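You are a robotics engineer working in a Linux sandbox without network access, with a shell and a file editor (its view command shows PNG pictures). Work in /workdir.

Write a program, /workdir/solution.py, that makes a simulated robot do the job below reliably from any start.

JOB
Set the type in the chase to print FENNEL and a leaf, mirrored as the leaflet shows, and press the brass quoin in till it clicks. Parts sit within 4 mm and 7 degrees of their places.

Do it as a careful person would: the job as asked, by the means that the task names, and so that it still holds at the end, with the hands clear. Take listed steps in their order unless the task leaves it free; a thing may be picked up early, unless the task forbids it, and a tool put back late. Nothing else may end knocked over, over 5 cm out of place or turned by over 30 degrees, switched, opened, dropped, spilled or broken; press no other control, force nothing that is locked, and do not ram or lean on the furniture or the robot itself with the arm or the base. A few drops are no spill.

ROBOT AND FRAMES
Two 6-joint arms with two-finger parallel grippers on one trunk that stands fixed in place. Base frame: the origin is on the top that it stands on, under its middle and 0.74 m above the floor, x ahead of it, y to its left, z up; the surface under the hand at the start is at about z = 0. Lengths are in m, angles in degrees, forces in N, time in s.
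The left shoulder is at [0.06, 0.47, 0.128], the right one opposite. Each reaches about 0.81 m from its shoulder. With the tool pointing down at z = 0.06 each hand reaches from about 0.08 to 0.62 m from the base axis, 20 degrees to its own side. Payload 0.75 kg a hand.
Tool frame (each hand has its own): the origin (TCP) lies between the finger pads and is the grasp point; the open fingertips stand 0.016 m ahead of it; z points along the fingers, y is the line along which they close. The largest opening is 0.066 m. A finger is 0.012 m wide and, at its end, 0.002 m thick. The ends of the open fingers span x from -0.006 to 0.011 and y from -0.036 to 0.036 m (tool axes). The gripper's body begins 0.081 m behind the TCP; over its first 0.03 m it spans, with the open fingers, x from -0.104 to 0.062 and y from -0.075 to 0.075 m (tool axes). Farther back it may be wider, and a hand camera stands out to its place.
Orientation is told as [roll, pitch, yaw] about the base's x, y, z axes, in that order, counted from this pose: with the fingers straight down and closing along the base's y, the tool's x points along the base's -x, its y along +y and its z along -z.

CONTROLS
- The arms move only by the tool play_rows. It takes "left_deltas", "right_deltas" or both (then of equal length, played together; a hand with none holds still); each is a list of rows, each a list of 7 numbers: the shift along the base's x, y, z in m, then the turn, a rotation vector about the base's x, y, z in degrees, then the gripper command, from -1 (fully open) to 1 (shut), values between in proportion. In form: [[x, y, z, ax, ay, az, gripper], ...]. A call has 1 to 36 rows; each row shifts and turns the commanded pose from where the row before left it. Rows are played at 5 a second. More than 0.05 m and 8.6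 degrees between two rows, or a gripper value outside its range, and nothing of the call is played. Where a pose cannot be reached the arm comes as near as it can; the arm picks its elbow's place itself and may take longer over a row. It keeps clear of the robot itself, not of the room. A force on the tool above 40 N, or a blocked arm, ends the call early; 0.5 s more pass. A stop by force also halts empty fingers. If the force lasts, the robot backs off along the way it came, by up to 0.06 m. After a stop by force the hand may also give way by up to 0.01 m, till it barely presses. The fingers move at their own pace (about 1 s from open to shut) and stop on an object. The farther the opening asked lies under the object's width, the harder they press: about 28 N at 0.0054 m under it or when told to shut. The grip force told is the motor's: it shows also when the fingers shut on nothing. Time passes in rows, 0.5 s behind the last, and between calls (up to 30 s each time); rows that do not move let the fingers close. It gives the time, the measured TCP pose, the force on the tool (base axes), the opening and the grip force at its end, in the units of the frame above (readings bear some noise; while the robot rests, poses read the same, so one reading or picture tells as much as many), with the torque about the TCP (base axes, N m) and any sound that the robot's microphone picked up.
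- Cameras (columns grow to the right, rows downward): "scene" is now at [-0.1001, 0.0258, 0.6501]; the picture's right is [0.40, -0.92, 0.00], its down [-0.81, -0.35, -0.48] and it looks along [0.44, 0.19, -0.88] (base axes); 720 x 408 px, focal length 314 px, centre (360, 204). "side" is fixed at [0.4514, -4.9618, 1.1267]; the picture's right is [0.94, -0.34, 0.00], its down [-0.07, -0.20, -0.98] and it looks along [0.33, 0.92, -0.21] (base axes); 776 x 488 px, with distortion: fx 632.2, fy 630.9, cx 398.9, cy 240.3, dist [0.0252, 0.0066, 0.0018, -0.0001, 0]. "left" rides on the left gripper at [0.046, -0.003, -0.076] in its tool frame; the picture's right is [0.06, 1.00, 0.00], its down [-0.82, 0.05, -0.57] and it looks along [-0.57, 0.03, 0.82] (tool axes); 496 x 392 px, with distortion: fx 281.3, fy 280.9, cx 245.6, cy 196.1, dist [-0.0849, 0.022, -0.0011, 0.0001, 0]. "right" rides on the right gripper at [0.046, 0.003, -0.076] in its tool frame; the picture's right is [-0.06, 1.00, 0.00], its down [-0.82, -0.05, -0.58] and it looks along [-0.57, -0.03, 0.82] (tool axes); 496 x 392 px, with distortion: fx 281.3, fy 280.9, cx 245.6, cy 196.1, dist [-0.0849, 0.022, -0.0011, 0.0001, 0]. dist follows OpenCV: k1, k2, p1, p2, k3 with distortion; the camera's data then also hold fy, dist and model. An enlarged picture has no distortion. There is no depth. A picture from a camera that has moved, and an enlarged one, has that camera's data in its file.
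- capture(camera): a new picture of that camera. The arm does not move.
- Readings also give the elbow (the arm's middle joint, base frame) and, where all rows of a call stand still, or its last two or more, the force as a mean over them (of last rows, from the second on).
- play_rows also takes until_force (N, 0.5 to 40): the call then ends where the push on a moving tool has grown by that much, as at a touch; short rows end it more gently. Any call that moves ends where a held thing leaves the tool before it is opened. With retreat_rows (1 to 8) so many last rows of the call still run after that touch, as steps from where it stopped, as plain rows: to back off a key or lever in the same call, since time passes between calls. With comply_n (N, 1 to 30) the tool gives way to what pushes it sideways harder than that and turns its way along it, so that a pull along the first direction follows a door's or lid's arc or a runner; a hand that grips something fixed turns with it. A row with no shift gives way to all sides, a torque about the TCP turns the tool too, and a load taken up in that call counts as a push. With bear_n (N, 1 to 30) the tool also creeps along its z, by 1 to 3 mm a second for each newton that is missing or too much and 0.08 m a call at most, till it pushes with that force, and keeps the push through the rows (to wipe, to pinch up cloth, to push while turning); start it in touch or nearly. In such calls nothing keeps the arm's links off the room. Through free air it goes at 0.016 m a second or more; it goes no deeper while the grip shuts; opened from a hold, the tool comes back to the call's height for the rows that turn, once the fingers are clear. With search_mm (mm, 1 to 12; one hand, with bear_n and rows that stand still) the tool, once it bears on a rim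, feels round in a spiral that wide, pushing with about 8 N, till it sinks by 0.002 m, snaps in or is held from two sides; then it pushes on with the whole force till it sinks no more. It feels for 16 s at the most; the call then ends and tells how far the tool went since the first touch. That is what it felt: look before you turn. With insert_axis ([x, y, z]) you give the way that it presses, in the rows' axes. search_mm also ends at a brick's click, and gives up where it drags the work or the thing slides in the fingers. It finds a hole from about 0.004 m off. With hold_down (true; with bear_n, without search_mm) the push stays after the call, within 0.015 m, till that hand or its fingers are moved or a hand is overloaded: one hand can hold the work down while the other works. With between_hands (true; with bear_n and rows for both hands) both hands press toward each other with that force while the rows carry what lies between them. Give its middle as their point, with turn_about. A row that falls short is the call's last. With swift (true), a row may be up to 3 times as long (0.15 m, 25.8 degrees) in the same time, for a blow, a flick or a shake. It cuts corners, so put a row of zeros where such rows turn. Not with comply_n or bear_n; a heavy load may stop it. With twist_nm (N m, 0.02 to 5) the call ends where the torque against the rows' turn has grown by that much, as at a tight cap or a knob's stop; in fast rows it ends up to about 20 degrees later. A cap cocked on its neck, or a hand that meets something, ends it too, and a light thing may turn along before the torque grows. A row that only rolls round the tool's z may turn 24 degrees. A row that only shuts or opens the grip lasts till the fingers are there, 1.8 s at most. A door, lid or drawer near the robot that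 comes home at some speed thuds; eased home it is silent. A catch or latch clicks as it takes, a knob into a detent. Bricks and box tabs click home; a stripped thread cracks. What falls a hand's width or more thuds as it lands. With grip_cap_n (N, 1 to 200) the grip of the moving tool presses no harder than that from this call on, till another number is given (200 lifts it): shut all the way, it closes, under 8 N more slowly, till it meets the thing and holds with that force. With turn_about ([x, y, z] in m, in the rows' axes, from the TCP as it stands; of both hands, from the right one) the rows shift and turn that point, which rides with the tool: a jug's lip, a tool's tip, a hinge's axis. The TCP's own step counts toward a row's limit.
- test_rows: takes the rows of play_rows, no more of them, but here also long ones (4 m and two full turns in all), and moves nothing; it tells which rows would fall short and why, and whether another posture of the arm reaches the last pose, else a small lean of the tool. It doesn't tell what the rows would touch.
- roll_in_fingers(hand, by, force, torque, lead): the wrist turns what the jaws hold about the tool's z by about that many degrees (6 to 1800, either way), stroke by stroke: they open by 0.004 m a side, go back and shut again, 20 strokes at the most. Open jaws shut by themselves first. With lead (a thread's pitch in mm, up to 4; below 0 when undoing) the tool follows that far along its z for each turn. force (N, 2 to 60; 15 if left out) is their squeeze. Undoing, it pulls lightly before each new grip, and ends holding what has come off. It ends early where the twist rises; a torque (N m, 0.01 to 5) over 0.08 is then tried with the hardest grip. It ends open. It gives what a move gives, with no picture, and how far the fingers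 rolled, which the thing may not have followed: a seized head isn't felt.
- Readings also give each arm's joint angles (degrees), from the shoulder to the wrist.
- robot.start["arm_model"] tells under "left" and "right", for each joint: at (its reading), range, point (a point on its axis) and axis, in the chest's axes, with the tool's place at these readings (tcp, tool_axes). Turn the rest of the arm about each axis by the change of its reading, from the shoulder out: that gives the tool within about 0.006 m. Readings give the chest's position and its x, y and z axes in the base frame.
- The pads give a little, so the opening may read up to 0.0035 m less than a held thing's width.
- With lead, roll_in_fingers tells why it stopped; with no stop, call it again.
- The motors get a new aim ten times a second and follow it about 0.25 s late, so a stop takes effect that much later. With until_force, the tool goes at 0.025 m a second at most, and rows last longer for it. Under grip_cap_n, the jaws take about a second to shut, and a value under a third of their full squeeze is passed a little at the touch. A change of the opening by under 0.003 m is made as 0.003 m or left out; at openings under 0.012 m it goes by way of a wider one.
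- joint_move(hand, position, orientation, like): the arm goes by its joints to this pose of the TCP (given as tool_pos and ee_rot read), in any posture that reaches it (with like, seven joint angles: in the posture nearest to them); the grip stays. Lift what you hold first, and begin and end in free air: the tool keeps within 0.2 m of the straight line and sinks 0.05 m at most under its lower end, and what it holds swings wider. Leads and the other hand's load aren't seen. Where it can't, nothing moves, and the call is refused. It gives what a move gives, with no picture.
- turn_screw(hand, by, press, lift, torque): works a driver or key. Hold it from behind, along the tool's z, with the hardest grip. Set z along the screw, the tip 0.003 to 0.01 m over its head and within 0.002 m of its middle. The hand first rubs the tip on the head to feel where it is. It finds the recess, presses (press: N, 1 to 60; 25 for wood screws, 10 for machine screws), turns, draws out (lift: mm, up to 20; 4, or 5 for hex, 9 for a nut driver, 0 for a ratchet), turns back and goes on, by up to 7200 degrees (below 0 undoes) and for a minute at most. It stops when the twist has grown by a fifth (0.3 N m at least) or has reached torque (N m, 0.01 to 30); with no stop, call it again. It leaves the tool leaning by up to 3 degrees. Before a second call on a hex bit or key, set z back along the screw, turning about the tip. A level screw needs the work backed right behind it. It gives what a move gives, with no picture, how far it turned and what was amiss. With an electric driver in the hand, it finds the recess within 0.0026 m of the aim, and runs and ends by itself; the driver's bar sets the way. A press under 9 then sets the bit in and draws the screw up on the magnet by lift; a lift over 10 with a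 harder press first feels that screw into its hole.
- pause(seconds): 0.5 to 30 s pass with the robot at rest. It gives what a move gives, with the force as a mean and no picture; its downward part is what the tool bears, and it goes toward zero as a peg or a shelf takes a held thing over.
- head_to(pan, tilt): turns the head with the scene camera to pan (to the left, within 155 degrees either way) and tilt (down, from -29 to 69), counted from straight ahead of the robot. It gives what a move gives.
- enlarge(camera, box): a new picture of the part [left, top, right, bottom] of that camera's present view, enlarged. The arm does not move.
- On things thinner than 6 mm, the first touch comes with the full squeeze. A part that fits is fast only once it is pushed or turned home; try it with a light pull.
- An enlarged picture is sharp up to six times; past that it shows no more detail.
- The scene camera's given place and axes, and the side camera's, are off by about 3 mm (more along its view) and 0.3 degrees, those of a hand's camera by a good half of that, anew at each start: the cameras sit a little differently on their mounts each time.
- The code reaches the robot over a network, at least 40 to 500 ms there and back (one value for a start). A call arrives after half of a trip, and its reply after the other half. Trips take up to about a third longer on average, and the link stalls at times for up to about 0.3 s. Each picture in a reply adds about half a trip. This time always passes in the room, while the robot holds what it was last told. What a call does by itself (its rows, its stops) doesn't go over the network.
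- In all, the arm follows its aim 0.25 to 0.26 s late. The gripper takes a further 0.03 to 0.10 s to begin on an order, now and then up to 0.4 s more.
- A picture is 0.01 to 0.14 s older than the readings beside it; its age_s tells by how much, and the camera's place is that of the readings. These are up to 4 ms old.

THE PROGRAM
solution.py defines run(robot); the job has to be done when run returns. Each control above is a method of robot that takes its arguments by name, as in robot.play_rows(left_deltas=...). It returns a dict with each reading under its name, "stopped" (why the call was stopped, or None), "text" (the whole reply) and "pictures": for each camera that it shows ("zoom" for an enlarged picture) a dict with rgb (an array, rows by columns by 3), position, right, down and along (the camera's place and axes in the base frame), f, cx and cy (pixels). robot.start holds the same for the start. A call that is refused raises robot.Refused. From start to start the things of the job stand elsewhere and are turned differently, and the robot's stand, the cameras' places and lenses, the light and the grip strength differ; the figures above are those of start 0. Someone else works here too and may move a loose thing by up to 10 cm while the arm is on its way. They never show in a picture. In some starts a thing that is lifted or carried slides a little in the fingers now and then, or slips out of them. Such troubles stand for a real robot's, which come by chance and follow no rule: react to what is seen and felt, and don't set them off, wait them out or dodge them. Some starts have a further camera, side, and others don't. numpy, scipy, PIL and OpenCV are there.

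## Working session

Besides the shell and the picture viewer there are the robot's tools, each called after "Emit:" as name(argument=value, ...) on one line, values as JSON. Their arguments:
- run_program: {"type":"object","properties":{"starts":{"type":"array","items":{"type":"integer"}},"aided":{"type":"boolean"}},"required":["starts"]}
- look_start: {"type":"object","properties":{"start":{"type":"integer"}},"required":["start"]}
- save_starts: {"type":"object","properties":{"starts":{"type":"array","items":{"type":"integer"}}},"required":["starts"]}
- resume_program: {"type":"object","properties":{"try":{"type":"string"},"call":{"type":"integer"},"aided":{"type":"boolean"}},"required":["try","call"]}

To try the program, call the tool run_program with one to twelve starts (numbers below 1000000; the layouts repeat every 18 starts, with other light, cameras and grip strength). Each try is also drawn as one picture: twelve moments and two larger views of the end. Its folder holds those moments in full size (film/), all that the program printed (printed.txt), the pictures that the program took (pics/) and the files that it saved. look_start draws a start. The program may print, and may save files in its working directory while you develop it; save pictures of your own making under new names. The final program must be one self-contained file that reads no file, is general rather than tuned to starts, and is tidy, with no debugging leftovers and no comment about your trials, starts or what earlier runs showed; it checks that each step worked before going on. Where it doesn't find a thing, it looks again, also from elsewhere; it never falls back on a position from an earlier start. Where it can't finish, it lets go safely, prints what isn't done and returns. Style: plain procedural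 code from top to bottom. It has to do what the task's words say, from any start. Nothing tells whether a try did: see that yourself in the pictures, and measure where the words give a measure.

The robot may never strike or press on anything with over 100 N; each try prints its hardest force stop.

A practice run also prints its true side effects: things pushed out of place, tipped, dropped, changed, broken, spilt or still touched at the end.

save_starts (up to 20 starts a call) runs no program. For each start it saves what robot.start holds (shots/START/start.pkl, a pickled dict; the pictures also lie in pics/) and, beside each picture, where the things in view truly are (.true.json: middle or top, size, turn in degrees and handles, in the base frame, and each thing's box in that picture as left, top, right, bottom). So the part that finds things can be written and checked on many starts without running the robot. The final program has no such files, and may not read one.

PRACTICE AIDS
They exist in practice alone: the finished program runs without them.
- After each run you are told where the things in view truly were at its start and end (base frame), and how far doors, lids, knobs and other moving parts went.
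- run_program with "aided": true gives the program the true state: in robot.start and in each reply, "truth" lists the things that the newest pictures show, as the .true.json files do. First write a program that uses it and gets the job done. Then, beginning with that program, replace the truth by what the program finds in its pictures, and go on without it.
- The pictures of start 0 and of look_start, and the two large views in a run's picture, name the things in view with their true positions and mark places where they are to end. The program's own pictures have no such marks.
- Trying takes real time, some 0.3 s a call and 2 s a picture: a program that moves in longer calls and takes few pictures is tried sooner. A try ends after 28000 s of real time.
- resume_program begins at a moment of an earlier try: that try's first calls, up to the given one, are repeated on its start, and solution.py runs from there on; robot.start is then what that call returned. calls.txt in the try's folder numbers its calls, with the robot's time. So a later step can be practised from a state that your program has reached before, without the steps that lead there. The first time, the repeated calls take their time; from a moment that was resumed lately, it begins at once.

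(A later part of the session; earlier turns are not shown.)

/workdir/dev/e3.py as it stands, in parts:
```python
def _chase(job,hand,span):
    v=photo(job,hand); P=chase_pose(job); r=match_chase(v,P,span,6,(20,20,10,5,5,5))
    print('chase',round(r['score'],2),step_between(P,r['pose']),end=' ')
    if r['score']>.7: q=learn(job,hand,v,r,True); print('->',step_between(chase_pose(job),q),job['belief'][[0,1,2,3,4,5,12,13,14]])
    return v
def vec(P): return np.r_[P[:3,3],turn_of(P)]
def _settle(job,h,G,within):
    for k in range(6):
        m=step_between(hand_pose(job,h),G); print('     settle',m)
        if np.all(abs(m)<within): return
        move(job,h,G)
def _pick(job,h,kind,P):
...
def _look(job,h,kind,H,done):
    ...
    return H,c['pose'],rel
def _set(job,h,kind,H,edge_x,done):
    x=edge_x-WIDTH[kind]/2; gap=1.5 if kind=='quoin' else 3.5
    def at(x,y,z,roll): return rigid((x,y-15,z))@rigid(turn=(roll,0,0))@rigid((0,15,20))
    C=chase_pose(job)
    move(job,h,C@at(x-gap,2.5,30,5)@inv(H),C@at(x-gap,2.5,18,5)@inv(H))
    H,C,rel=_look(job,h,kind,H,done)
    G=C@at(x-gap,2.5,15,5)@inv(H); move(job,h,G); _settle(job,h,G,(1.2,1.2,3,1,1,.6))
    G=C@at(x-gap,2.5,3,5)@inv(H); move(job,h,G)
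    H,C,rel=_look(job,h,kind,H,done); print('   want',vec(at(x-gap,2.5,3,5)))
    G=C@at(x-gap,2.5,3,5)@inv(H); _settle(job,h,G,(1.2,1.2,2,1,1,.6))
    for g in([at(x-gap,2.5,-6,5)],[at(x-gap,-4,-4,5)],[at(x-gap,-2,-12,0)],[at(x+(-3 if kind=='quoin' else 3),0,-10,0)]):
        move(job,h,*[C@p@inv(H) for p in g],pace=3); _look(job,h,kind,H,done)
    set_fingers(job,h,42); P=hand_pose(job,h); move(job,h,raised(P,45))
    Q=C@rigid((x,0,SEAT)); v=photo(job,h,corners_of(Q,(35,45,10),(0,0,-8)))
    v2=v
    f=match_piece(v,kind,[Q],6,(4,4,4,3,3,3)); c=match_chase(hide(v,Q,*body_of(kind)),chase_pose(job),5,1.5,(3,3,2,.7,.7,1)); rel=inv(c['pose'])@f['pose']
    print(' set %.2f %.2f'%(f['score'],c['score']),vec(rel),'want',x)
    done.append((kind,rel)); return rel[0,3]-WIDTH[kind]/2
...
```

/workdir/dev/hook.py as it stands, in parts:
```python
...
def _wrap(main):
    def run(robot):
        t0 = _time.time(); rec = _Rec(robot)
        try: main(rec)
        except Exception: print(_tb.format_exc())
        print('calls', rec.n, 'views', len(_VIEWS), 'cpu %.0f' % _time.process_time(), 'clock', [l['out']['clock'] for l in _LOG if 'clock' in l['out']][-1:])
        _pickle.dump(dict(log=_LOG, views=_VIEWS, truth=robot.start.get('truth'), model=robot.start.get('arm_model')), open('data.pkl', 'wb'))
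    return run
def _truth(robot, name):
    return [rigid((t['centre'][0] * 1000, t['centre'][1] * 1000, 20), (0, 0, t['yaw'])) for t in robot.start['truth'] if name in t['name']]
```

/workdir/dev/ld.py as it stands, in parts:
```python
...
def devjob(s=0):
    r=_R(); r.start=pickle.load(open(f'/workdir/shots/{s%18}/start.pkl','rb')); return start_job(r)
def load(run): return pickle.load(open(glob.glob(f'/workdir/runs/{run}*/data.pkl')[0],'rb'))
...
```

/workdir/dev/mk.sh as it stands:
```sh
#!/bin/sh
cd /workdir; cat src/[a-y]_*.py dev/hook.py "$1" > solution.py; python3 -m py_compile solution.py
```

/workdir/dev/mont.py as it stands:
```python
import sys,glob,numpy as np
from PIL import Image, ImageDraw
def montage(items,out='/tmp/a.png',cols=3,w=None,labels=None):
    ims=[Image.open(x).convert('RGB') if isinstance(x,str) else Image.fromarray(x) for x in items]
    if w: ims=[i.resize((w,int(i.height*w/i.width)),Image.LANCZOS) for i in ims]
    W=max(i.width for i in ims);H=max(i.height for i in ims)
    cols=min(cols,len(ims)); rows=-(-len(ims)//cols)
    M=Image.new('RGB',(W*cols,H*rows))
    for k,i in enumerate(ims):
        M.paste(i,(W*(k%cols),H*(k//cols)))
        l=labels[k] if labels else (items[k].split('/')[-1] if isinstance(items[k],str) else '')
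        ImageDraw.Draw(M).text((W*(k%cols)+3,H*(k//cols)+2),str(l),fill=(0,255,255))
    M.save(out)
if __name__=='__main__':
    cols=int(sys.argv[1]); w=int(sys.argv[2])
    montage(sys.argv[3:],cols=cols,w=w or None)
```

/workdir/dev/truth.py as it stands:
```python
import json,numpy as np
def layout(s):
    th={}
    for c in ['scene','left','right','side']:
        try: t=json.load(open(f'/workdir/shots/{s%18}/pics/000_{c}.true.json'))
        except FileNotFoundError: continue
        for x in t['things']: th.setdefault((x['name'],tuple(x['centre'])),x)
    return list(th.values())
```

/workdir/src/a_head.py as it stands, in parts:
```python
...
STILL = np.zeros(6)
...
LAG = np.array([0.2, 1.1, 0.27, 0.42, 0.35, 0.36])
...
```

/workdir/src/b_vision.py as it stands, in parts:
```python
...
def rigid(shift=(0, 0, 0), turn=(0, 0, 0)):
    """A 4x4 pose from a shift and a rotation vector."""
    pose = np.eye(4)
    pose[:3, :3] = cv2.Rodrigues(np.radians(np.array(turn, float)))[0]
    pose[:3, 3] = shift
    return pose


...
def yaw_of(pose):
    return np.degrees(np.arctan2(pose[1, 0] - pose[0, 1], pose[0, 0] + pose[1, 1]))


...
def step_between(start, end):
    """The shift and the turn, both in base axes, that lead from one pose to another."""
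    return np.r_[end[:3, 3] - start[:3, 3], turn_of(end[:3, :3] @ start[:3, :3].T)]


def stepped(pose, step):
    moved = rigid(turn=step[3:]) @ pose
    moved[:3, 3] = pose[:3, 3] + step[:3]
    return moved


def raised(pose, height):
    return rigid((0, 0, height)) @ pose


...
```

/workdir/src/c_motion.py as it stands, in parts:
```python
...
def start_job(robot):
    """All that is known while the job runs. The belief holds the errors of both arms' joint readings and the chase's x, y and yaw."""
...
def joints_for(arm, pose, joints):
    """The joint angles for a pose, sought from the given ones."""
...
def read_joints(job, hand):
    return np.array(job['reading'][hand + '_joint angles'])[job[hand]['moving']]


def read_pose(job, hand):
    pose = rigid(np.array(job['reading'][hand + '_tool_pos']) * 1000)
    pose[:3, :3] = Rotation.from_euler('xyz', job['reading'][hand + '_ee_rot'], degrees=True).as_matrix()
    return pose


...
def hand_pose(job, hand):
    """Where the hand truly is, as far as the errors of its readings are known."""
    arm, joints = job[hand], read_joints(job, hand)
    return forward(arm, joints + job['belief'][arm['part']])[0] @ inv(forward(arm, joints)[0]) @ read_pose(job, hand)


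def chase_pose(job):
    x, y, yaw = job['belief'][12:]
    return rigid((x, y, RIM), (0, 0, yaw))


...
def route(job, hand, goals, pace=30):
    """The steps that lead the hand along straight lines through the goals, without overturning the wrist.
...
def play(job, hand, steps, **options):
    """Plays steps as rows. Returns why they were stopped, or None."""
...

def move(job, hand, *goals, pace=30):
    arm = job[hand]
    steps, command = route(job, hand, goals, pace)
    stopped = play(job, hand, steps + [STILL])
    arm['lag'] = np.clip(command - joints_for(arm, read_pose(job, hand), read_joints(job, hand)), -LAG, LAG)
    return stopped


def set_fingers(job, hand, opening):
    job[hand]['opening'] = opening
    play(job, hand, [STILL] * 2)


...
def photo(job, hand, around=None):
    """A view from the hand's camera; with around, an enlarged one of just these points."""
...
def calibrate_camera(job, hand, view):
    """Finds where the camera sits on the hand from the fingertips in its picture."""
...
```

View /tmp/a.png

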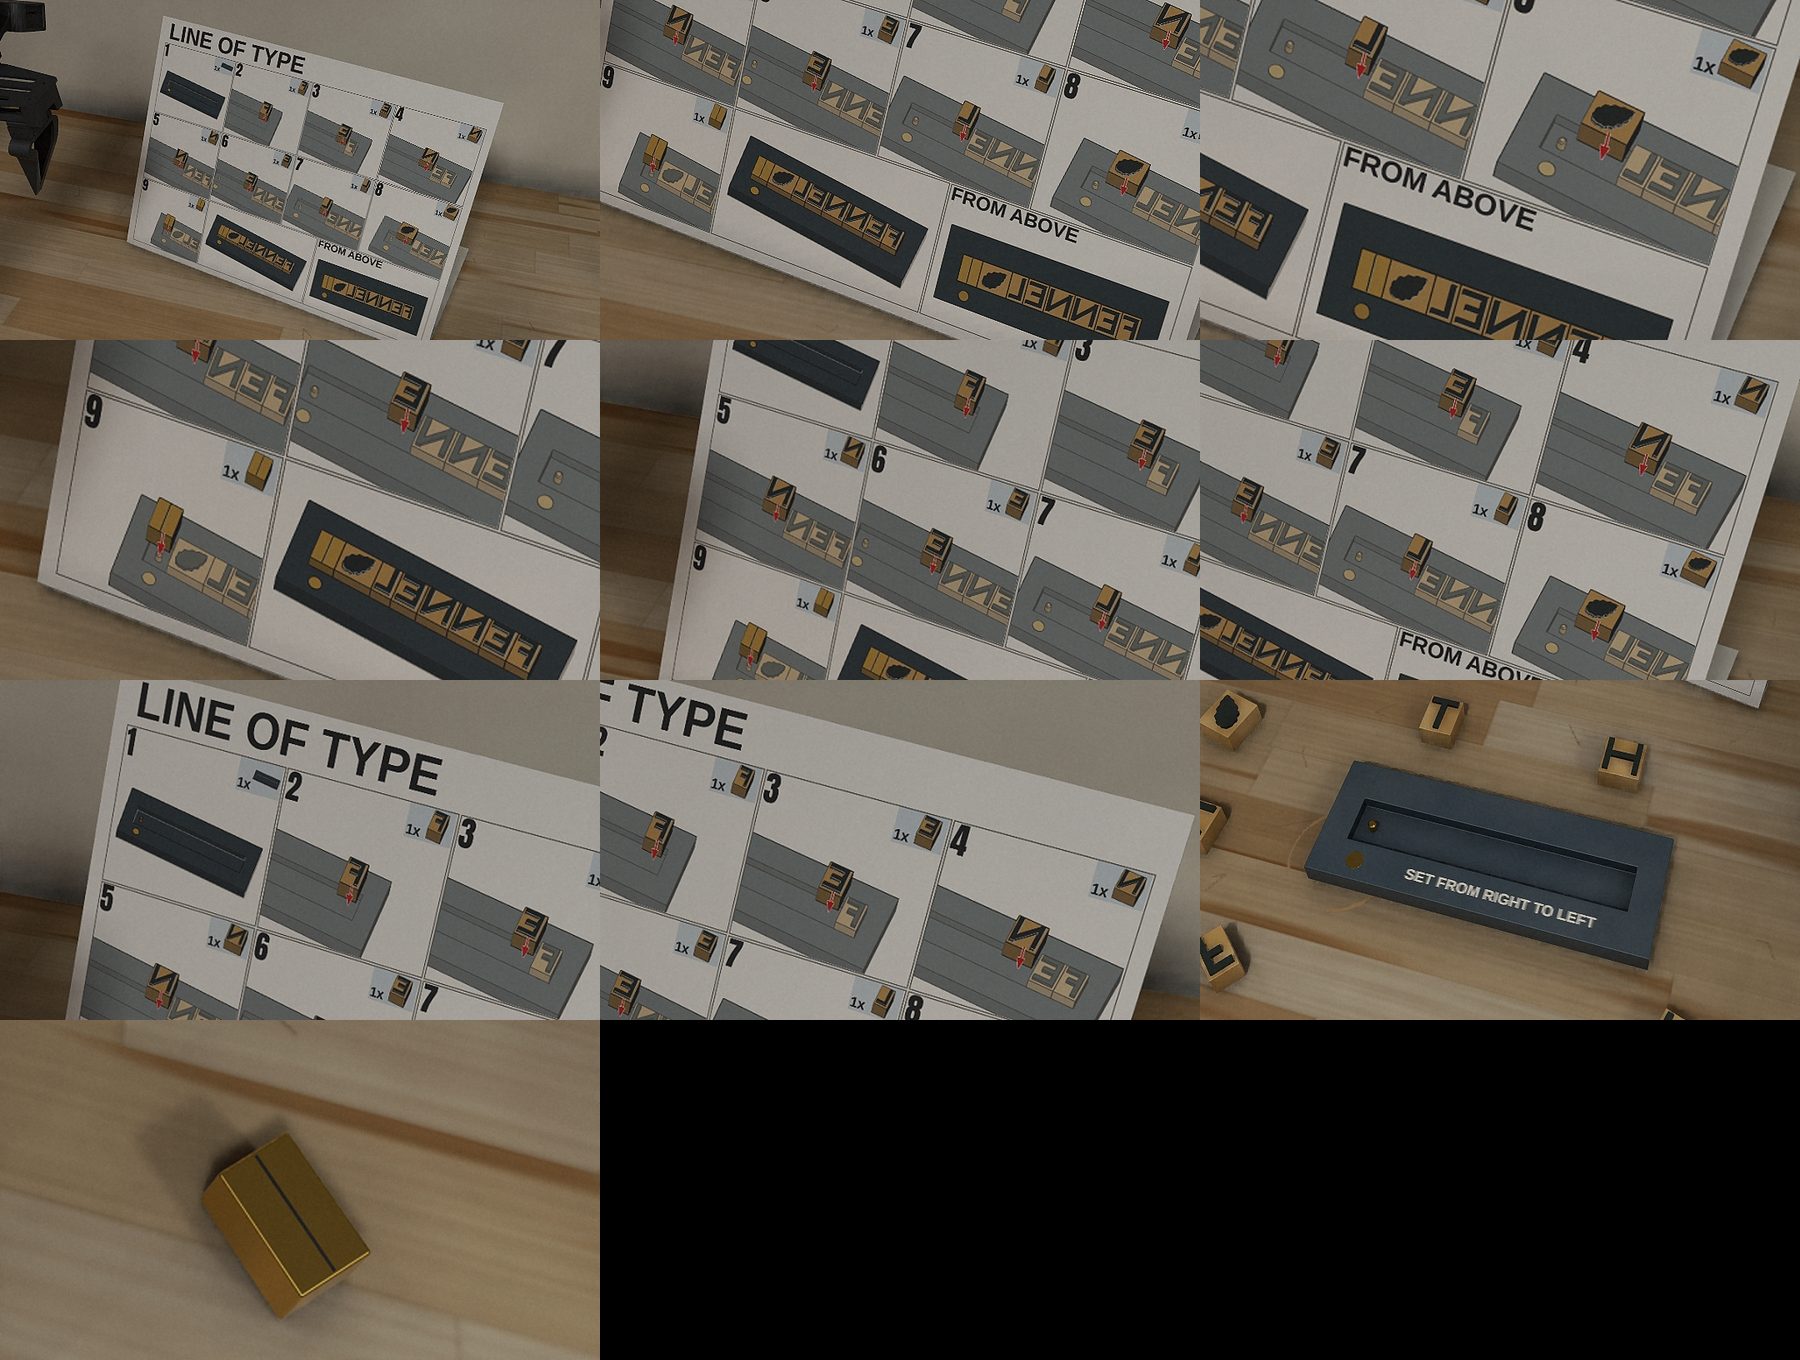

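```bash
cd /workdir && cat > dev/m10.py <<'E'
exec(open('/workdir/dev/ld.py').read())
D=load(sys.argv[1]); job=devjob(0); h='left'; arm=job[h]
cmd=read_pose(job,h); j=read_joints(job,h)
for l in D['log']:
    if l['call']!='play_rows': continue
    for r in l['args'][h+'_deltas']:
        cmd=stepped(cmd,np.r_[np.array(r[:3])*1000,r[3:6]])
    job['reading']=l['out']; q=read_joints(job,h)
    print(l['n'],len(l['args'][h+'_deltas']),joints_for(arm,cmd,q)-joints_for(arm,read_pose(job,h),q),step_between(read_pose(job,h),cmd)[:3],l['out'][h+'_wrist_force'])
E
python3 dev/m10.py 012 | awk 'NR<30 || NR>60'
```

```text
1 16 [ 0.64  0.8   0.11 -0.72 -0.6   0.73] [ 0.5  -1.98 -4.87] [1.3, 1.0, 5.2]
4 16 [ 0.04  0.4  -0.65  0.26  0.19  0.03] [ 0.38 -2.85  0.58] [-6.0, 11.6, -4.0]
6 16 [ 0.05 -0.11  0.01 -0.52 -0.29  0.25] [1.68 0.05 0.57] [3.9, -4.7, 2.4]
8 14 [ 0.4   0.81 -0.6  -0.93 -0.32  0.97] [ 4.14  1.08 -1.2 ] [-9.6, -1.1, -2.1]
10 3 [ 0.24  1.12  0.05 -0.88 -0.95  1.  ] [ 1.26  1.36 -5.71] [1.5, -0.7, 5.6]
12 2 [ 0.33  1.14 -0.01 -0.86 -0.92  1.21] [ 1.14  0.77 -5.58] [1.0, 0.2, 6.5]
13 2 [ 0.29  1.1  -0.11 -0.79 -0.84  0.83] [ 1.64  0.77 -4.98] [-0.1, -0.2, 8.2]
14 4 [ 0.52 -0.92 -0.31 -0.87 -0.63  0.83] [4.71 0.25 5.77] [2.2, 0.4, -9.5]
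16 21 [ 0.28  0.08  0.24 -0.75 -0.56  0.43] [ 0.42 -0.58 -1.6 ] [-0.5, 2.6, 3.8]
18 2 [ 0.3  -1.5  -0.56 -0.66  0.26  0.53] [ 1.55 -3.53 14.83] [-0.6, 2.7, -6.4]
19 2 [ 0.3  -1.75 -0.79 -0.74  0.28  0.44] [ 2.4  -4.64 18.01] [1.4, 0.6, -8.4]
20 2 [ 0.26 -1.93 -0.37 -0.56 -0.18  0.25] [ 1.79 -4.23 17.44] [0.4, 0.4, -7.8]
21 2 [ 0.15  0.55 -0.21 -0.72 -0.27  0.63] [ 1.59 -0.87 -3.26] [1.1, -1.7, 5.6]
23 2 [ 0.09  0.57 -0.76 -0.34  0.43  0.67] [ 1.29 -1.66 -0.86] [-3.1, 5.4, 1.3]
24 5 [ 0.06  0.91  0.01 -0.68 -0.66  0.54] [ 1.86 -0.13 -7.2 ] [0.7, -4.1, 18.4]
26 4 [ 0.73 -1.17  0.11 -0.71 -0.01  0.77] [-2.69 -2.78  9.  ] [8.2, -13.0, 0.4]
28 6 [ 0.48  2.42 -0.57  0.04  0.12  0.24] [ -3.91  -1.05 -16.62] [-6.2, 15.8, 17.5]
30 6 [ 0.97  3.04 -0.55 -0.03 -0.36  0.45] [ -7.17  -3.   -22.09] [-7.7, 20.7, 23.0]
32 2 [ 0.39  2.36 -0.43 -0.12 -0.51 -0.22] [ -2.37  -1.4  -17.19] [-4.7, 12.2, 21.8]
33 3 [ 0.37 -1.85 -0.93 -0.5   0.35  0.08] [ 1.36 -5.26 19.29] [1.2, -0.9, -7.0]
35 14 [ 0.14 -1.26  0.31 -0.64 -0.62  0.62] [1.42 0.72 5.65] [9.9, -5.5, -2.5]
37 4 [ 0.51  0.3   0.34 -1.1  -0.8   0.98] [ 0.19  0.21 -3.26] [0.5, -1.0, 6.5]
38 2 [ 0.86  0.26 -0.21 -1.15 -0.66  1.37] [ 2.43 -2.74 -0.76] [-6.9, 3.2, 3.1]
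39 2 [ 0.7  -0.18 -0.4  -0.95 -0.18  1.12] [ 2.73 -2.56  2.69] [-4.4, 2.6, -2.3]
41 2 [ 0.28  0.6   0.06 -0.96 -0.65  0.91] [ 1.11  0.71 -3.83] [1.3, -0.4, 5.4]
42 2 [ 0.25  0.6  -0.5  -0.74 -0.28  0.7 ] [ 3.3  -0.61 -1.54] [-6.0, 2.8, 0.3]
43 2 [ 0.19  0.45 -0.69 -0.67 -0.62  0.55] [ 5.89 -1.5   0.01] [-5.2, 1.7, 1.0]
44 2 [ 0.31 -0.09 -0.55 -1.07 -0.73  0.69] [ 6.39 -1.28  2.66] [-6.1, 0.6, -2.6]
45 2 [ 0.38 -0.08 -0.4  -1.09 -0.77  1.17] [ 5.39 -1.28  1.96] [-7.0, 1.5, 0.4]
93 5 [ 0.84  1.61 -0.86 -0.1   0.2   0.77] [-3.96 -4.63 -7.9 ] [-5.7, 13.0, 10.9]
95 2 [ 0.33  1.47 -0.64 -0.44 -0.53  0.19] [ 0.84 -3.33 -8.  ] [-7.7, 14.3, 12.5]
96 3 [ 0.38 -1.84 -0.74 -0.67  0.14  0.58] [ 2.12 -4.48 16.76] [0.6, -0.7, -7.9]
98 18 [ 0.45 -0.78  0.51 -0.52 -0.55  0.95] [-0.57  0.4  -0.42] [10.4, -0.6, 0.5]
100 4 [ 0.89  3.    1.2  -1.05 -3.63  1.49] [  0.67   0.81 -13.73] [-1.5, -1.8, 7.7]
101 2 [ 1.4   6.74  1.32 -1.62 -6.43  2.16] [  3.61   1.4  -24.96] [-0.9, 1.0, 7.4]
102 2 [ 1.89 10.59  1.2  -2.24 -9.08  2.89] [  6.77   2.01 -35.99] [-2.3, 0.6, 6.6]
103 2 [  2.34  14.52   0.88  -2.86 -11.61   3.74] [ 10.15   2.62 -46.92] [-2.5, -0.1, 7.4]
104 2 [  2.76  18.45   0.35  -3.52 -13.92   4.62] [ 13.63   3.23 -57.65] [-2.0, 0.5, 6.8]
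105 2 [  3.11  22.23  -0.33  -4.25 -16.02   5.51] [ 17.11   4.05 -68.07] [-1.6, 0.6, 6.8]
106 2 [  2.66  22.24  -1.09  -4.3  -15.7    5.21] [ 17.69   4.36 -68.01] [-5.1, 0.8, 5.1]
108 2 [  2.08  26.43  -0.32  -3.67 -20.97   4.77] [ 17.87   4.05 -85.22] [-3.9, 1.0, 4.4]
109 2 [  1.65  30.65   0.28  -4.04 -26.27   4.99] [  18.16    5.28 -101.82] [-5.1, 1.6, 4.0]
110 2 [  1.21  35.07   0.61  -4.56 -31.5    5.35] [  18.45    6.53 -118.31] [-4.6, 0.1, 4.0]
111 2 [  0.77  39.63   0.7   -5.35 -36.64   5.97] [  18.64    7.77 -134.8 ] [-4.0, 1.5, 3.7]
112 2 [  0.32  44.33   0.53  -6.67 -41.64   7.1 ] [  18.83    9.   -151.3 ] [-3.6, 0.0, 4.2]
113 2 [ -0.13  49.06   0.08  -9.28 -46.38   9.51] [  19.02   10.24 -167.7 ] [-4.2, 1.6, 3.7]
114 2 [ -0.6   53.78  -0.61 -16.44 -50.82  16.56] [  19.2    11.49 -184.1 ] [-3.3, 0.9, 3.9]
115 2 [ -0.77  53.73  -0.62 -16.39 -50.57  16.26] [  18.4    11.69 -183.9 ] [-2.6, -1.6, 3.4]
116 3 [ -0.38  46.06   7.23  -4.81 -52.54   5.19] [  22.46   11.02 -178.02] [3.1, 0.7, -10.5]
118 18 [ -2.88  25.41   2.37  -2.97 -25.24   2.78] [  17.45   10.42 -184.44] [0.4, 0.1, 5.0]
120 2 [ -3.11  25.16   1.75  -1.79 -24.74   1.06] [  20.12    7.74 -181.29] [-5.4, 6.9, 1.8]
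121 2 [ -2.94  24.12   2.37  -1.41 -24.63   0.7 ] [  18.71    6.98 -176.4 ] [-2.6, 6.5, -4.1]
122 2 [ -2.87  26.2    0.67  -2.06 -24.01   1.01] [  17.78   10.44 -184.82] [0.8, 0.2, 5.5]
124 5 [ -2.85  26.78  -0.59  -2.99 -23.24   2.  ] [  18.23   10.63 -184.07] [1.7, -0.4, 6.0]
126 5 [ -2.9   24.15   1.71  -2.27 -24.63   1.82] [  17.44    9.05 -171.68] [6.6, -10.8, -4.7]
128 6 [ -3.07  26.47  -1.75   0.18 -22.1   -2.28] [  20.26    8.91 -181.45] [-8.2, 10.5, 0.6]
130 6 [ -2.6   25.87  -1.4   -0.38 -22.1   -1.41] [  18.81    7.15 -181.51] [-1.9, 2.8, 1.8]
132 2 [ -2.41  25.91  -1.26  -0.35 -22.14  -1.33] [  17.21    7.05 -182.41] [-2.0, 2.6, 0.7]
133 3 [ -2.78  20.27   5.16  -0.11 -25.02  -1.86] [  20.25    6.24 -166.87] [0.5, -0.3, -8.4]
```

```bash
cd /workdir && python3 -c "
exec(open('dev/truth.py').read())
for s in range(18):
    L=layout(s); o=[]
    for t in L:
        n=t['name']; x,y=np.array(t['centre'][:2])*1000
        k=n.split()[1].upper() if n.startswith('letter') else {'leaf ornament block':'lf','brass quoin':'Q','type chase':'C','leaflet':'LL'}.get(n)
        if k in(None,'T','H'): continue
        if k in('C','LL'): o.append('%s(%d,%d,%d)'%(k,x,y,t['yaw']))
        else: o.append('%s(%d,%d|%d,%d)'%(k,x,y,np.hypot(x-60,y-470),np.hypot(x-60,y+470)))
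    print(s,' '.join(sorted(o)))
"
```

```text
0 C(275,150,-90) E(229,-168|660,346) E(278,-56|569,467) F(330,477|270,984) L(370,-20|579,546) LL(576,268,-99) N(104,241|233,712) N(366,346|330,871) Q(225,-99|592,406) lf(218,495|159,977)
1 C(225,150,-90) E(133,-8|483,467) E(389,42|539,608) F(205,356|184,838) L(200,-151|636,348) LL(618,136,-89) N(349,374|304,892) N(352,476|292,990) Q(273,-88|597,437) lf(323,136|425,660)
2 E(340,15|534,560) E(348,-98|636,470) F(90,121|350,591) L(84,60|410,530) LL(504,235,-84) N(330,248|349,767) N(83,287|184,757) Q(111,-175|647,299) lf(200,437|143,917)
3 C(275,100,-90) E(100,18|453,489) E(197,-207|690,296) F(282,276|294,778) L(148,-29|506,449) LL(595,181,-103) N(104,151|322,622) N(336,341|304,856) Q(283,-125|635,410) lf(117,76|398,548)
4 C(175,100,-90) E(180,-275|754,228) E(273,80|444,589) F(154,262|228,738) L(83,53|417,523) LL(514,141,-106) N(208,265|252,749) N(271,217|329,718) Q(35,-96|566,374) lf(66,143|327,613)
5 C(275,100,-90) E(146,-215|690,269) E(245,-188|683,337) F(187,147|347,629) L(93,32|439,503) LL(632,109,-91) N(125,288|193,760) N(475,351|431,919) Q(320,-123|647,433) lf(429,54|556,640)
6 C(275,100,-90) E(276,-93|603,434) E(292,-225|732,337) F(439,349|397,902) L(134,143|335,617) LL(636,117,-83) N(188,133|360,616) N(417,98|515,670) Q(199,-5|494,485) lf(326,347|293,859)
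7 C(275,150,-90) E(251,-210|706,322) E(382,0|569,569) F(93,207|265,677) L(323,-10|547,529) LL(572,181,-74) N(272,374|232,870) N(437,494|377,1035) Q(152,92|389,569) lf(121,153|322,625)
8 E(312,111|438,633) E(99,-132|603,340) F(134,135|343,609) L(92,14|457,485) LL(586,182,-95) N(377,387|327,913) N(403,269|397,814) Q(306,-120|639,427) lf(124,354|132,826)
9 C(225,150,-90) E(143,6|471,483) E(317,-85|611,462) F(117,297|182,769) L(306,-149|666,404) LL(533,178,-101) N(196,358|176,839) N(203,495|145,975) Q(152,-151|627,332) lf(280,376|239,874)
10 C(175,100,-90) E(260,-228|726,313) E(55,-255|725,215) F(51,215|255,685) L(209,-191|677,316) LL(518,156,-74) N(10,118|355,590) N(80,14|456,484) Q(317,-54|583,488) lf(327,83|470,614)
11 C(275,100,-90) E(329,-109|638,450) E(52,75|395,545) F(301,315|286,821) L(258,-150|650,376) LL(612,166,-108) N(391,104|493,662) N(418,201|447,760) Q(158,53|428,532) lf(127,355|133,827)
12 C(275,150,-90) E(182,273|231,752) E(332,-79|612,476) F(193,203|298,686) L(431,20|583,614) LL(644,160,-88) N(292,419|237,918) N(452,352|409,910) Q(446,-37|637,580) lf(156,23|457,502)
13 E(319,-78|606,469) E(93,-34|505,437) F(236,322|229,811) L(125,-84|557,391) LL(573,142,-81) N(387,268|384,807) N(79,293|178,763) Q(155,-281|756,211) lf(210,238|276,723)
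14 C(275,100,-90) E(267,-280|778,280) F(269,330|251,826) L(283,-71|585,457) LL(624,96,-78) N(289,440|230,938) N(408,256|408,805) Q(387,-48|612,533)
15 C(225,50,-90) E(234,-354|842,209) E(28,-94|564,377) F(374,26|543,587) L(250,-202|698,328) LL(569,139,-92) N(273,207|338,709) N(36,256|215,726) Q(427,-11|605,587) lf(101,86|386,557)
16 C(275,100,-90) E(155,-183|659,302) E(259,-192|691,341) F(164,203|286,680) L(168,28|455,509) LL(608,180,-105) N(274,340|250,837) N(351,357|312,876) Q(381,-45|606,532) lf(81,256|215,726)
17 C(275,100,-90) E(415,-31|614,564) E(94,-195|665,277) F(329,343|297,856) L(243,-112|610,402) LL(635,108,-81) N(129,19|456,493) N(364,460|304,978) Q(198,-36|524,455) lf(128,226|253,699)
```

```bash
cd /workdir && python3 - <<'E'
import re
s=open('src/c_motion.py').read()
s=s.replace('''def move(job, hand, *goals, pace=30):
    arm = job[hand]
    steps, command = route(job, hand, goals, pace)
    stopped = play(job, hand, steps + [STILL])
    arm['lag'] = np.clip(command - joints_for(arm, read_pose(job, hand), read_joints(job, hand)), -LAG, LAG)
    return stopped
''','''def move(job, hand, *goals, pace=30, pressing=False):
    """Moves through the goals. With pressing, the last one lies beyond something that the hand will bear on."""
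    arm = job[hand]
    steps, command = route(job, hand, goals, pace)
    stopped = play(job, hand, steps + [STILL])
    lag = command - joints_for(arm, read_pose(job, hand), read_joints(job, hand))
    arm['lag'] = 0 * lag if stopped else lag if pressing else np.clip(lag, -LAG, LAG)
    return stopped
''')
open('src/c_motion.py','w').write(s)
e=open('dev/e3.py').read()
head=e[:e.index('def _set(')]
head=head.replace("; print('     settle',m)","")
open('dev/e4.py','w').write(head+'''
def at(x,y,z,roll): return rigid((x,y+15,z))@rigid(turn=(-roll,0,0))@rigid((0,-15,20))
def _rel(job,h,C,H): return vec(inv(C)@hand_pose(job,h)@H)
def _ins(job,h,kind,H,x,roll,verbose):
    C=chase_pose(job)
    move(job,h,C@at(x,-5,30,roll)@inv(H),C@at(x,-5,16,roll)@inv(H))
    H,C,rel=_look(job,h,kind,H,[])
    G=C@at(x,-5,3,roll)@inv(H); move(job,h,G); _settle(job,h,G,(2,2,2,1.5,1.5,1.2))
    seq=[at(x,-4,-3,roll),at(x,5,-4,roll),at(x,5,-7,0),at(x,3,-13,0)]
    if verbose:
        for g in seq: move(job,h,C@g@inv(H),pace=3,pressing=True); print('     ',_rel(job,h,C,H),job['reading'][h+'_wrist_force'])
    else: move(job,h,*[C@g@inv(H) for g in seq],pace=3,pressing=True)
    r=_rel(job,h,C,H); print('IN' if r[2]<14 else 'OUT',roll,x,r,job['reading'][h+'_wrist_force'])
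    return H,C
def main(robot):
    job=start_job(robot); h='left'
    C=_truth(robot,'chase')[0]; job['belief'][12:]=[*C[:2,3],yaw_of(C)]
    move(job,h,C@rigid((-100,0,130)))
    v=photo(job,h); print(calibrate_camera(job,h,v))
    _chase(job,h,30)
    for x,y,z,a in((0,-20,120,90),(-50,0,60,0)):
        move(job,h,chase_pose(job)@rigid((x,y,z),(0,0,a))); _chase(job,h,15)
    H=_pick(job,h,'F',_truth(robot,'letter f')[0])
    for k,x in enumerate((-55,-20,20,60,-40,0,40,80)):
        H,C=_ins(job,h,'F',H,x,10 if k<4 else 7,k in(0,4))
        if k<7: move(job,h,C@at(x,0,-5,0)@inv(H),C@at(x,0,25,0)@inv(H),pace=8)
    move(job,h,C@at(87.7+4,0,-10.5,0)@inv(H),pace=3,pressing=True); _look(job,h,'F',H,[])
    move(job,h,hand_pose(job,h)); set_fingers(job,h,42); move(job,h,raised(hand_pose(job,h),60))
    H=_pick(job,h,'quoin',_truth(robot,'quoin')[0])
    x=-83.5; roll=10; C=chase_pose(job)
    move(job,h,C@at(x,-5,30,roll)@inv(H),C@at(x,-5,16,roll)@inv(H))
    H,C,rel=_look(job,h,'quoin',H,[])
    G=C@at(x,-5,3,roll)@inv(H); move(job,h,G); _settle(job,h,G,(1,2,2,1.5,1.5,1.2))
    for g in [at(x,-4,-3,roll),at(x,5,-4,roll),at(x,4,-4,0),at(-91,2,-4,0),at(-89,0,-8,0),at(-87,0,-12,0),at(-86.5,0,-16,0),at(-86.5,0,-20,0)]:
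        move(job,h,C@g@inv(H),pace=3,pressing=True); print('     ',_rel(job,h,C,H),job['reading'][h+'_wrist_force']); _look(job,h,'quoin',H,[])
    print(job['reading']['text'])
    move(job,h,hand_pose(job,h)); set_fingers(job,h,42); move(job,h,raised(hand_pose(job,h),60)); photo(job,h)
run=_wrap(main)
''')
E
sh dev/mk.sh dev/e4.py
```

```text
(no output)
```

Emit:
run_program(starts=[7,11,6], aided=true)

```text
start 7: the program ran to its end; ended at 189 s after 119 calls; force stops 1, the hardest at 43 N; side effects: none; picture: runs/013_start7/film.png
truly, at the start (base frame, m): leaf ornament block middle [0.121, 0.153, 0.012], turned -9.0 degrees; letter l block middle [0.323, -0.01, 0.012], turned 95.0 degrees; letter e block middle [0.251, -0.21, 0.012], turned 28.0 degrees; letter n block middle [0.272, 0.374, 0.012], turned -12.0 degrees; letter n block middle [0.437, 0.494, 0.012], turned 90.0 degrees; letter e block middle [0.382, 0.0, 0.012], turned 75.0 degrees; letter f block middle [0.093, 0.207, 0.012], turned -138.0 degrees; brass quoin middle [0.152, 0.092, 0.01], turned 100.0 degrees; yard calathea middle [0.673, -0.455, 0.095], turned -111.0 degrees; letter t block middle [0.37, 0.22, 0.012], turned -90.0 degrees; type chase middle [0.275, 0.15, 0.011], turned -90.0 degrees; leaflet middle [0.572, 0.181, 0.133], turned -74.0 degrees
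truly, at the end (base frame, m): leaf ornament block middle [0.121, 0.153, 0.012], turned -9.0 degrees; letter l block middle [0.323, -0.01, 0.012], turned 95.0 degrees; letter e block middle [0.251, -0.21, 0.012], turned 28.0 degrees; letter n block middle [0.272, 0.374, 0.012], turned -12.0 degrees; letter n block middle [0.437, 0.494, 0.012], turned 90.0 degrees; letter e block middle [0.382, 0.0, 0.012], turned 75.0 degrees; letter f block middle [-0.001, 0.232, 0.012], turned -131.0 degrees; brass quoin middle [0.279, 0.237, 0.03], turned -89.0 degrees; type chase middle [0.275, 0.15, 0.011], turned -90.0 degrees; letter t block middle [0.37, 0.22, 0.012], turned -90.0 degrees; letter h block middle [0.37, 0.08, 0.012], turned -90.0 degrees; leaflet middle [0.572, 0.181, 0.133], turned -74.0 degrees; yard calathea middle [0.673, -0.455, 0.095], turned -111.0 degrees
 0.72  16.98  -0.88   0.34  -0.2 ] chase [ 0.64 -0.15 -0.11 -0.09  0.29  0.13] hand [-0.47  0.25 -0.07 -1.3  -0.09 -0.09] [5.4, -10.0, -5.0]
      [-92.45   4.07  18.93   0.63  -0.26  -0.38] [8.2, -12.1, -2.6]
  look 0.96 0.77 rel [-92.49   3.86  19.73  -0.52   0.02  -0.36] chase [ 0.38 -0.38 -0.3  -0.06 -0.39 -0.11] hand [-0.29  0.38 -0.39 -1.29  0.11 -0.08] [8.2, -12.1, -2.6]
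      [-92.04   3.99  18.54   0.84  -0.45   0.03] [-4.5, 10.3, 17.9]
  look 0.98 0.79 rel [-91.9    3.83  19.55  -0.57   1.9    0.15] chase [ 0.23 -0.26 -0.13 -0.07 -0.34 -0.18] hand [-0.22  0.42 -0.04 -1.6   2.16 -0.07] [-4.5, 10.3, 17.9]
      [-89.9    4.02  18.13   1.04  -0.84   0.14] [-5.4, 13.9, 21.8]
  look 0.95 0.75 rel [-89.48   3.62  19.66   0.61   2.75   0.08] chase [ 0.6   0.02 -0.01 -0.14  0.14  0.03] hand [-0.24  0.39  0.47 -1.11  3.34 -0.06] [-5.4, 13.9, 21.8]
      [-85.69   4.36  17.32   1.65  -1.3    0.55] [-6.5, 11.3, 27.5]
  look 0.98 0.67 rel [-85.73   3.72  19.6    2.23   1.73   0.67] chase [ 0.57 -0.12 -0.24 -0.07  0.26  0.08] hand [-0.53  0.13  1.12 -0.2   2.85  0.14] [-6.5, 11.3, 27.5]
   !! 114 stopped in row 9 (left hand): the force on the tool passed its limit at 43 N (the readings are from after the stop); the commanded pose is now the measured one []
      [-85.91   4.41  16.82   1.85  -1.29   0.36] [0.3, 0.9, 1.7]
  look 0.95 0.73 rel [-86.3    3.75  19.15   2.4    0.43   0.37] chase [ 0.62 -0.33 -0.24 -0.1   0.22  0.08] hand [-0.68  0.16  1.12 -0.2   1.51  0.07] [0.3, 0.9, 1.7]
clock: 183.4
left_tool_pos: [0.2808, 0.2334, 0.0465]
left_ee_rot: [3.0, -0.2, -88.2]
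left_wrist_force: [0.3, 0.9, 1.7]
left_moment: [-0.18, -0.08, 0.0]
left_opening: 0.029
left_gripper_force: 33.1
left_joint angles: [48.3, 3.0, 0.0, 123.5, -2.8, 51.5, -38.2]
left_elbow: [0.1098, 0.4138, 0.4251]
right_tool_pos: [0.3961, -0.4705, 0.2054]
right_ee_rot: [-0.1, 0.8, 0.1]
right_wrist_force: [0.2, 0.1, -0.1]
right_moment: [0.02, 0.01, -0.03]
right_opening: 0.0661
right_gripper_force: 0.0
right_joint angles: [0.0, -3.7, 0.0, 98.7, -0.1, 85.8, -0.2]
right_elbow: [0.1001, -0.4701, 0.4309]
left joints allow a turn about the tool's z of: [130.0, -210.0]
chest position: [0.0002, -0.0001, 0.1279]
chest axes: [[1.0, 0.0, 0.0], [0.0, 1.0, 0.0], [0.0, 0.0, 1.0]]
stops so far: 1, the hardest at 43 N
stopped in row 9 (left hand): the force on the tool passed its limit at 43 N (the readings are from after the stop); the commanded pose is now the measured one
calls 119 views 29 cpu 4 clock [188.1]

start 11: the program ran to its end; ended at 159 s after 106 calls; force stops 0; side effects: none; picture: runs/013_start11/film.png
truly, at the start (base frame, m): leaf ornament block middle [0.127, 0.355, 0.012], turned 121.0 degrees; letter l block middle [0.258, -0.15, 0.012], turned -71.0 degrees; letter e block middle [0.329, -0.109, 0.012], turned -17.0 degrees; letter n block middle [0.391, 0.104, 0.012], turned -145.0 degrees; letter n block middle [0.418, 0.201, 0.012], turned -10.0 degrees; letter e block middle [0.052, 0.075, 0.012], turned -25.0 degrees; letter f block middle [0.301, 0.315, 0.012], turned -83.0 degrees; brass quoin middle [0.158, 0.053, 0.01], turned -104.0 degrees; yard calathea middle [0.673, -0.505, 0.095], turned -111.0 degrees; letter t block middle [0.37, 0.17, 0.012], turned -90.0 degrees; leaflet middle [0.612, 0.166, 0.133], turned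 -108.0 degrees; type chase middle [0.275, 0.1, 0.011], turned -90.0 degrees
truly, at the end (base frame, m): leaf ornament block middle [0.127, 0.355, 0.012], turned 121.0 degrees; letter l block middle [0.258, -0.15, 0.012], turned -71.0 degrees; letter e block middle [0.329, -0.109, 0.012], turned -17.0 degrees; letter n block middle [0.391, 0.104, 0.012], turned -145.0 degrees; letter n block middle [0.418, 0.201, 0.012], turned -10.0 degrees; letter e block middle [0.052, 0.075, 0.012], turned -25.0 degrees; letter f block middle [0.275, 0.013, 0.023], turned -90.0 degrees; brass quoin middle [0.275, 0.187, 0.021], turned -90.0 degrees; type chase middle [0.275, 0.1, 0.011], turned -90.0 degrees; letter t block middle [0.37, 0.17, 0.012], turned -90.0 degrees; letter h block middle [0.37, 0.03, 0.012], turned -90.0 degrees; yard calathea middle [0.673, -0.505, 0.095], turned -111.0 degrees; leaflet middle [0.612, 0.166, 0.133], turned -108.0 degrees
    [-85.29   2.96  16.3  -11.06   0.75  -0.1 ] [-11.8, 8.9, 0.3]
  look 0.92 0.67 rel [-84.7    3.97  16.04 -12.58   1.25  -0.22] chase [-1.33  0.17  0.83 -0.48 -0.4  -0.23] hand [-0.14  0.34 -0.04 -0.72  0.7  -0.33] [-11.8, 8.9, 0.3]
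      [-83.79   0.46  16.96  -0.69   0.08   0.07] [5.9, -6.2, 1.2]
  look 0.95 0.72 rel [-83.71   0.88  17.18  -1.69   1.32  -0.27] chase [-0.68 -0.25  0.37 -0.25  0.12 -0.05] hand [-0.18  0.29  0.24 -0.72  1.63 -0.39] [5.9, -6.2, 1.2]
      [-86.24   0.28  17.14  -0.11  -0.73  -0.05] [7.5, -15.8, -2.9]
  look 0.94 0.71 rel [-86.33   0.66  17.41  -1.27   0.61  -0.41] chase [-0.71 -0.51  0.56 -0.44  0.12 -0.09] hand [-0.14  0.29  0.21 -0.88  1.54 -0.45] [7.5, -15.8, -2.9]
      [-86.13   0.04  12.96   0.28  -0.65   0.03] [2.0, -2.5, 5.8]
  look 0.78 0.71 rel [-86.25   0.51  12.5   -0.21  -0.04   0.09] chase [-0.73 -0.58  0.85 -0.28 -0.01 -0.07] hand [-0.06  0.34  0.01 -0.08  0.97 -0.03] [2.0, -2.5, 5.8]
      [-86.04   0.02  10.55   0.19  -0.66   0.42] [-7.4, 7.3, 8.2]
  look 0.72 0.71 rel [-85.78  -0.72   9.91  -0.63  -0.77   0.42] chase [-0.85 -0.57  0.53 -0.37 -0.01 -0.16] hand [ 0.28 -0.83 -0.64 -0.42  0.17 -0.18] [-7.4, 7.3, 8.2]
      [-85.33   0.02  10.47   0.47  -0.55  -0.37] [-3.5, 3.8, 19.8]
  look 0.79 0.72 rel [-85.32   0.57  10.1    0.46  -0.27  -0.05] chase [-0.83 -0.65  0.61 -0.38  0.11 -0.11] hand [ 0.11  0.43 -0.31  0.29  0.54  0.19] [-3.5, 3.8, 19.8]
      [-85.38  -0.61   8.76   0.48  -0.77   0.12] [-2.7, 0.9, 29.9]
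  look 0.76 0.73 rel [-85.77   0.15   9.35   0.29   0.13   0.35] chase [-1.19 -0.8   0.53 -0.46  0.08 -0.18] hand [-0.13  0.4   0.45  0.13  1.07  0.04] [-2.7, 0.9, 29.9]
clock: 152.5
left_tool_pos: [0.2736, 0.1816, 0.0388]
left_ee_rot: [-0.7, -2.4, -90.2]
left_wrist_force: [-2.7, 0.9, 29.9]
left_moment: [0.76, 0.56, -0.11]
left_opening: 0.0292
left_gripper_force: 31.1
left_joint angles: [52.4, 9.9, 0.0, 115.8, 2.4, 52.9, -39.3]
left_elbow: [0.127, 0.383, 0.413]
right_tool_pos: [0.3954, -0.4698, 0.2041]
right_ee_rot: [-0.2, 0.5, 0.2]
right_wrist_force: [0.7, -0.4, 0.6]
right_moment: [-0.01, 0.0, -0.03]
right_opening: 0.066
right_gripper_force: 0.0
right_joint angles: [0.1, -4.0, 0.0, 99.3, -0.2, 85.3, 0.0]
right_elbow: [0.0979, -0.47, 0.431]
left joints allow a turn about the tool's z of: [130.0, -210.0]
chest position: [-0.0, -0.0, 0.1281]
chest axes: [[1.0, 0.0, 0.0003], [0.0, 1.0, 0.0002], [-0.0003, -0.0002, 1.0]]
head pan, tilt: [22.1, 60.5]
heard: snap
calls 106 views 29 cpu 4 clock [158.0]

start 6: the program ran to its end; ended at 228 s after 143 calls; force stops 2, the hardest at 40 N; side effects: none; picture: runs/013_start6/film.png
truly, at the start (base frame, m): leaf ornament block middle [0.326, 0.347, 0.012], turned -50.0 degrees; letter l block middle [0.134, 0.143, 0.012], turned -16.0 degrees; letter e block middle [0.292, -0.225, 0.012], turned -7.0 degrees; letter n block middle [0.188, 0.133, 0.012], turned 6.0 degrees; letter n block middle [0.417, 0.098, 0.012], turned 58.0 degrees; letter e block middle [0.276, -0.093, 0.012], turned 123.0 degrees; letter f block middle [0.439, 0.349, 0.012], turned 174.0 degrees; brass quoin middle [0.199, -0.005, 0.01], turned -99.0 degrees; letter h block middle [0.37, 0.03, 0.012], turned -90.0 degrees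; type chase middle [0.275, 0.1, 0.011], turned -90.0 degrees; letter t block middle [0.37, 0.17, 0.012], turned -90.0 degrees; leaflet middle [0.636, 0.117, 0.133], turned -83.0 degrees
truly, at the end (base frame, m): leaf ornament block middle [0.326, 0.347, 0.012], turned -50.0 degrees; letter l block middle [0.134, 0.143, 0.012], turned -16.0 degrees; letter e block middle [0.292, -0.225, 0.012], turned -7.0 degrees; letter n block middle [0.188, 0.133, 0.012], turned 6.0 degrees; letter n block middle [0.417, 0.098, 0.012], turned 58.0 degrees; letter e block middle [0.276, -0.093, 0.012], turned 123.0 degrees; letter f block middle [0.268, 0.195, 0.033], turned -96.0 degrees; brass quoin middle [0.279, 0.091, 0.026], turned -95.0 degrees; type chase middle [0.275, 0.1, 0.011], turned -90.0 degrees; letter h block middle [0.37, 0.03, 0.012], turned -90.0 degrees; letter t block middle [0.37, 0.17, 0.012], turned -90.0 degrees; leaflet middle [0.636, 0.117, 0.133], turned -83.0 degrees
]
  look 0.97 0.17 rel [138.08 -73.28  84.3    0.09  -1.16  -8.85] chase [ 1.33  4.92  0.1  -0.02 -0.03 -1.66] hand [ 0.34  0.36  1.05 -0.17  0.27 -0.06] [3.6, -21.1, -0.1]
      [-36.01  -1.71  42.34  -0.07  -0.69   0.64] [8.3, -14.9, -2.0]
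  look 0.95 0.79 rel [-35.5   -2.05  41.92   0.56  -0.58   0.65] chase [ 0.44  0.23  0.14 -0.17  0.33  0.02] hand [ 0.38  0.34  1.01 -0.02  0.47 -0.  ] [8.3, -14.9, -2.0]
      [-42.67  -3.91  42.53   0.14  -0.67   1.07] [8.4, -14.7, -2.4]
  look 0.96 0.79 rel [-42.52  -4.    42.07   0.78  -0.61   1.2 ] chase [ 0.17 -0.05  0.13 -0.09  0.28  0.01] hand [0.36 0.32 1.04 0.04 0.5  0.11] [8.4, -14.7, -2.4]
      [-41.38  -6.01  37.76  -0.05  -0.46   0.7 ] [8.6, -14.5, -2.4]
  look 0.96 0.75 rel [-41.19  -6.03  37.3    0.58  -0.5    0.84] chase [ 0.11 -0.01  0.04 -0.03  0.26 -0.01] hand [0.4  0.28 1.02 0.04 0.47 0.1 ] [8.6, -14.5, -2.4]
      [-39.05  -6.65  34.65   0.05  -0.54   0.93] [8.5, -14.4, -2.3]
  look 0.96 0.76 rel [-38.53  -6.71  33.99   0.84  -0.28   1.13] chase [ 0.14  0.17  0.28 -0.2   0.31 -0.04] hand [0.43 0.27 0.93 0.16 0.6  0.14] [8.5, -14.4, -2.3]
      [-39.11  -6.64  31.16   0.16  -0.71   1.18] [7.6, -14.2, -3.2]
  look 0.95 0.73 rel [-39.08  -6.73  30.42   0.92  -0.62   1.29] chase [ 0.32 -0.22  0.34 -0.08  0.2   0.05] hand [0.39 0.28 0.99 0.23 0.55 0.12] [7.6, -14.2, -3.2]
      [-38.82  -7.93  26.7   -0.11  -0.52   0.7 ] [6.1, -13.1, -3.4]
  look 0.96 0.75 rel [-38.67  -8.04  26.03   0.49  -0.36   0.75] chase [ 0.38 -0.11  0.23 -0.06  0.23 -0.01] hand [ 0.39  0.32  0.98  0.05  0.63 -0.  ] [6.1, -13.1, -3.4]
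clock: 223.2
left_tool_pos: [0.2709, 0.1359, 0.0522]
left_ee_rot: [2.2, 1.3, -92.4]
left_wrist_force: [6.1, -13.1, -3.4]
left_moment: [0.33, 0.16, 0.03]
left_opening: 0.0297
left_gripper_force: 25.7
left_joint angles: [59.0, 15.0, 0.0, 105.2, -3.0, 59.7, -31.9]
left_elbow: [0.1291, 0.3541, 0.4029]
right_tool_pos: [0.3074, -0.0238, 0.2325]
right_ee_rot: [-1.3, -0.6, 4.6]
right_wrist_force: [1.2, 0.1, 0.2]
right_moment: [0.0, -0.03, -0.04]
right_opening: 0.066
right_gripper_force: 0.0
right_joint angles: [61.5, 38.1, 0.0, 31.5, -1.3, 111.2, 56.4]
right_elbow: [0.1712, -0.2659, 0.3269]
left joints allow a turn about the tool's z of: [140.0, -200.0]
chest position: [0.0, -0.0001, 0.1279]
chest axes: [[1.0, 0.0, 0.0], [0.0, 1.0, 0.0], [0.0, 0.0, 1.0]]
head pan, tilt: [-7.3, 59.2]
hardest press of base, trunk or arm so far: 45 N
stops so far: 3, the hardest at 40 N
calls 143 views 29 cpu 5 clock [227.8]
```

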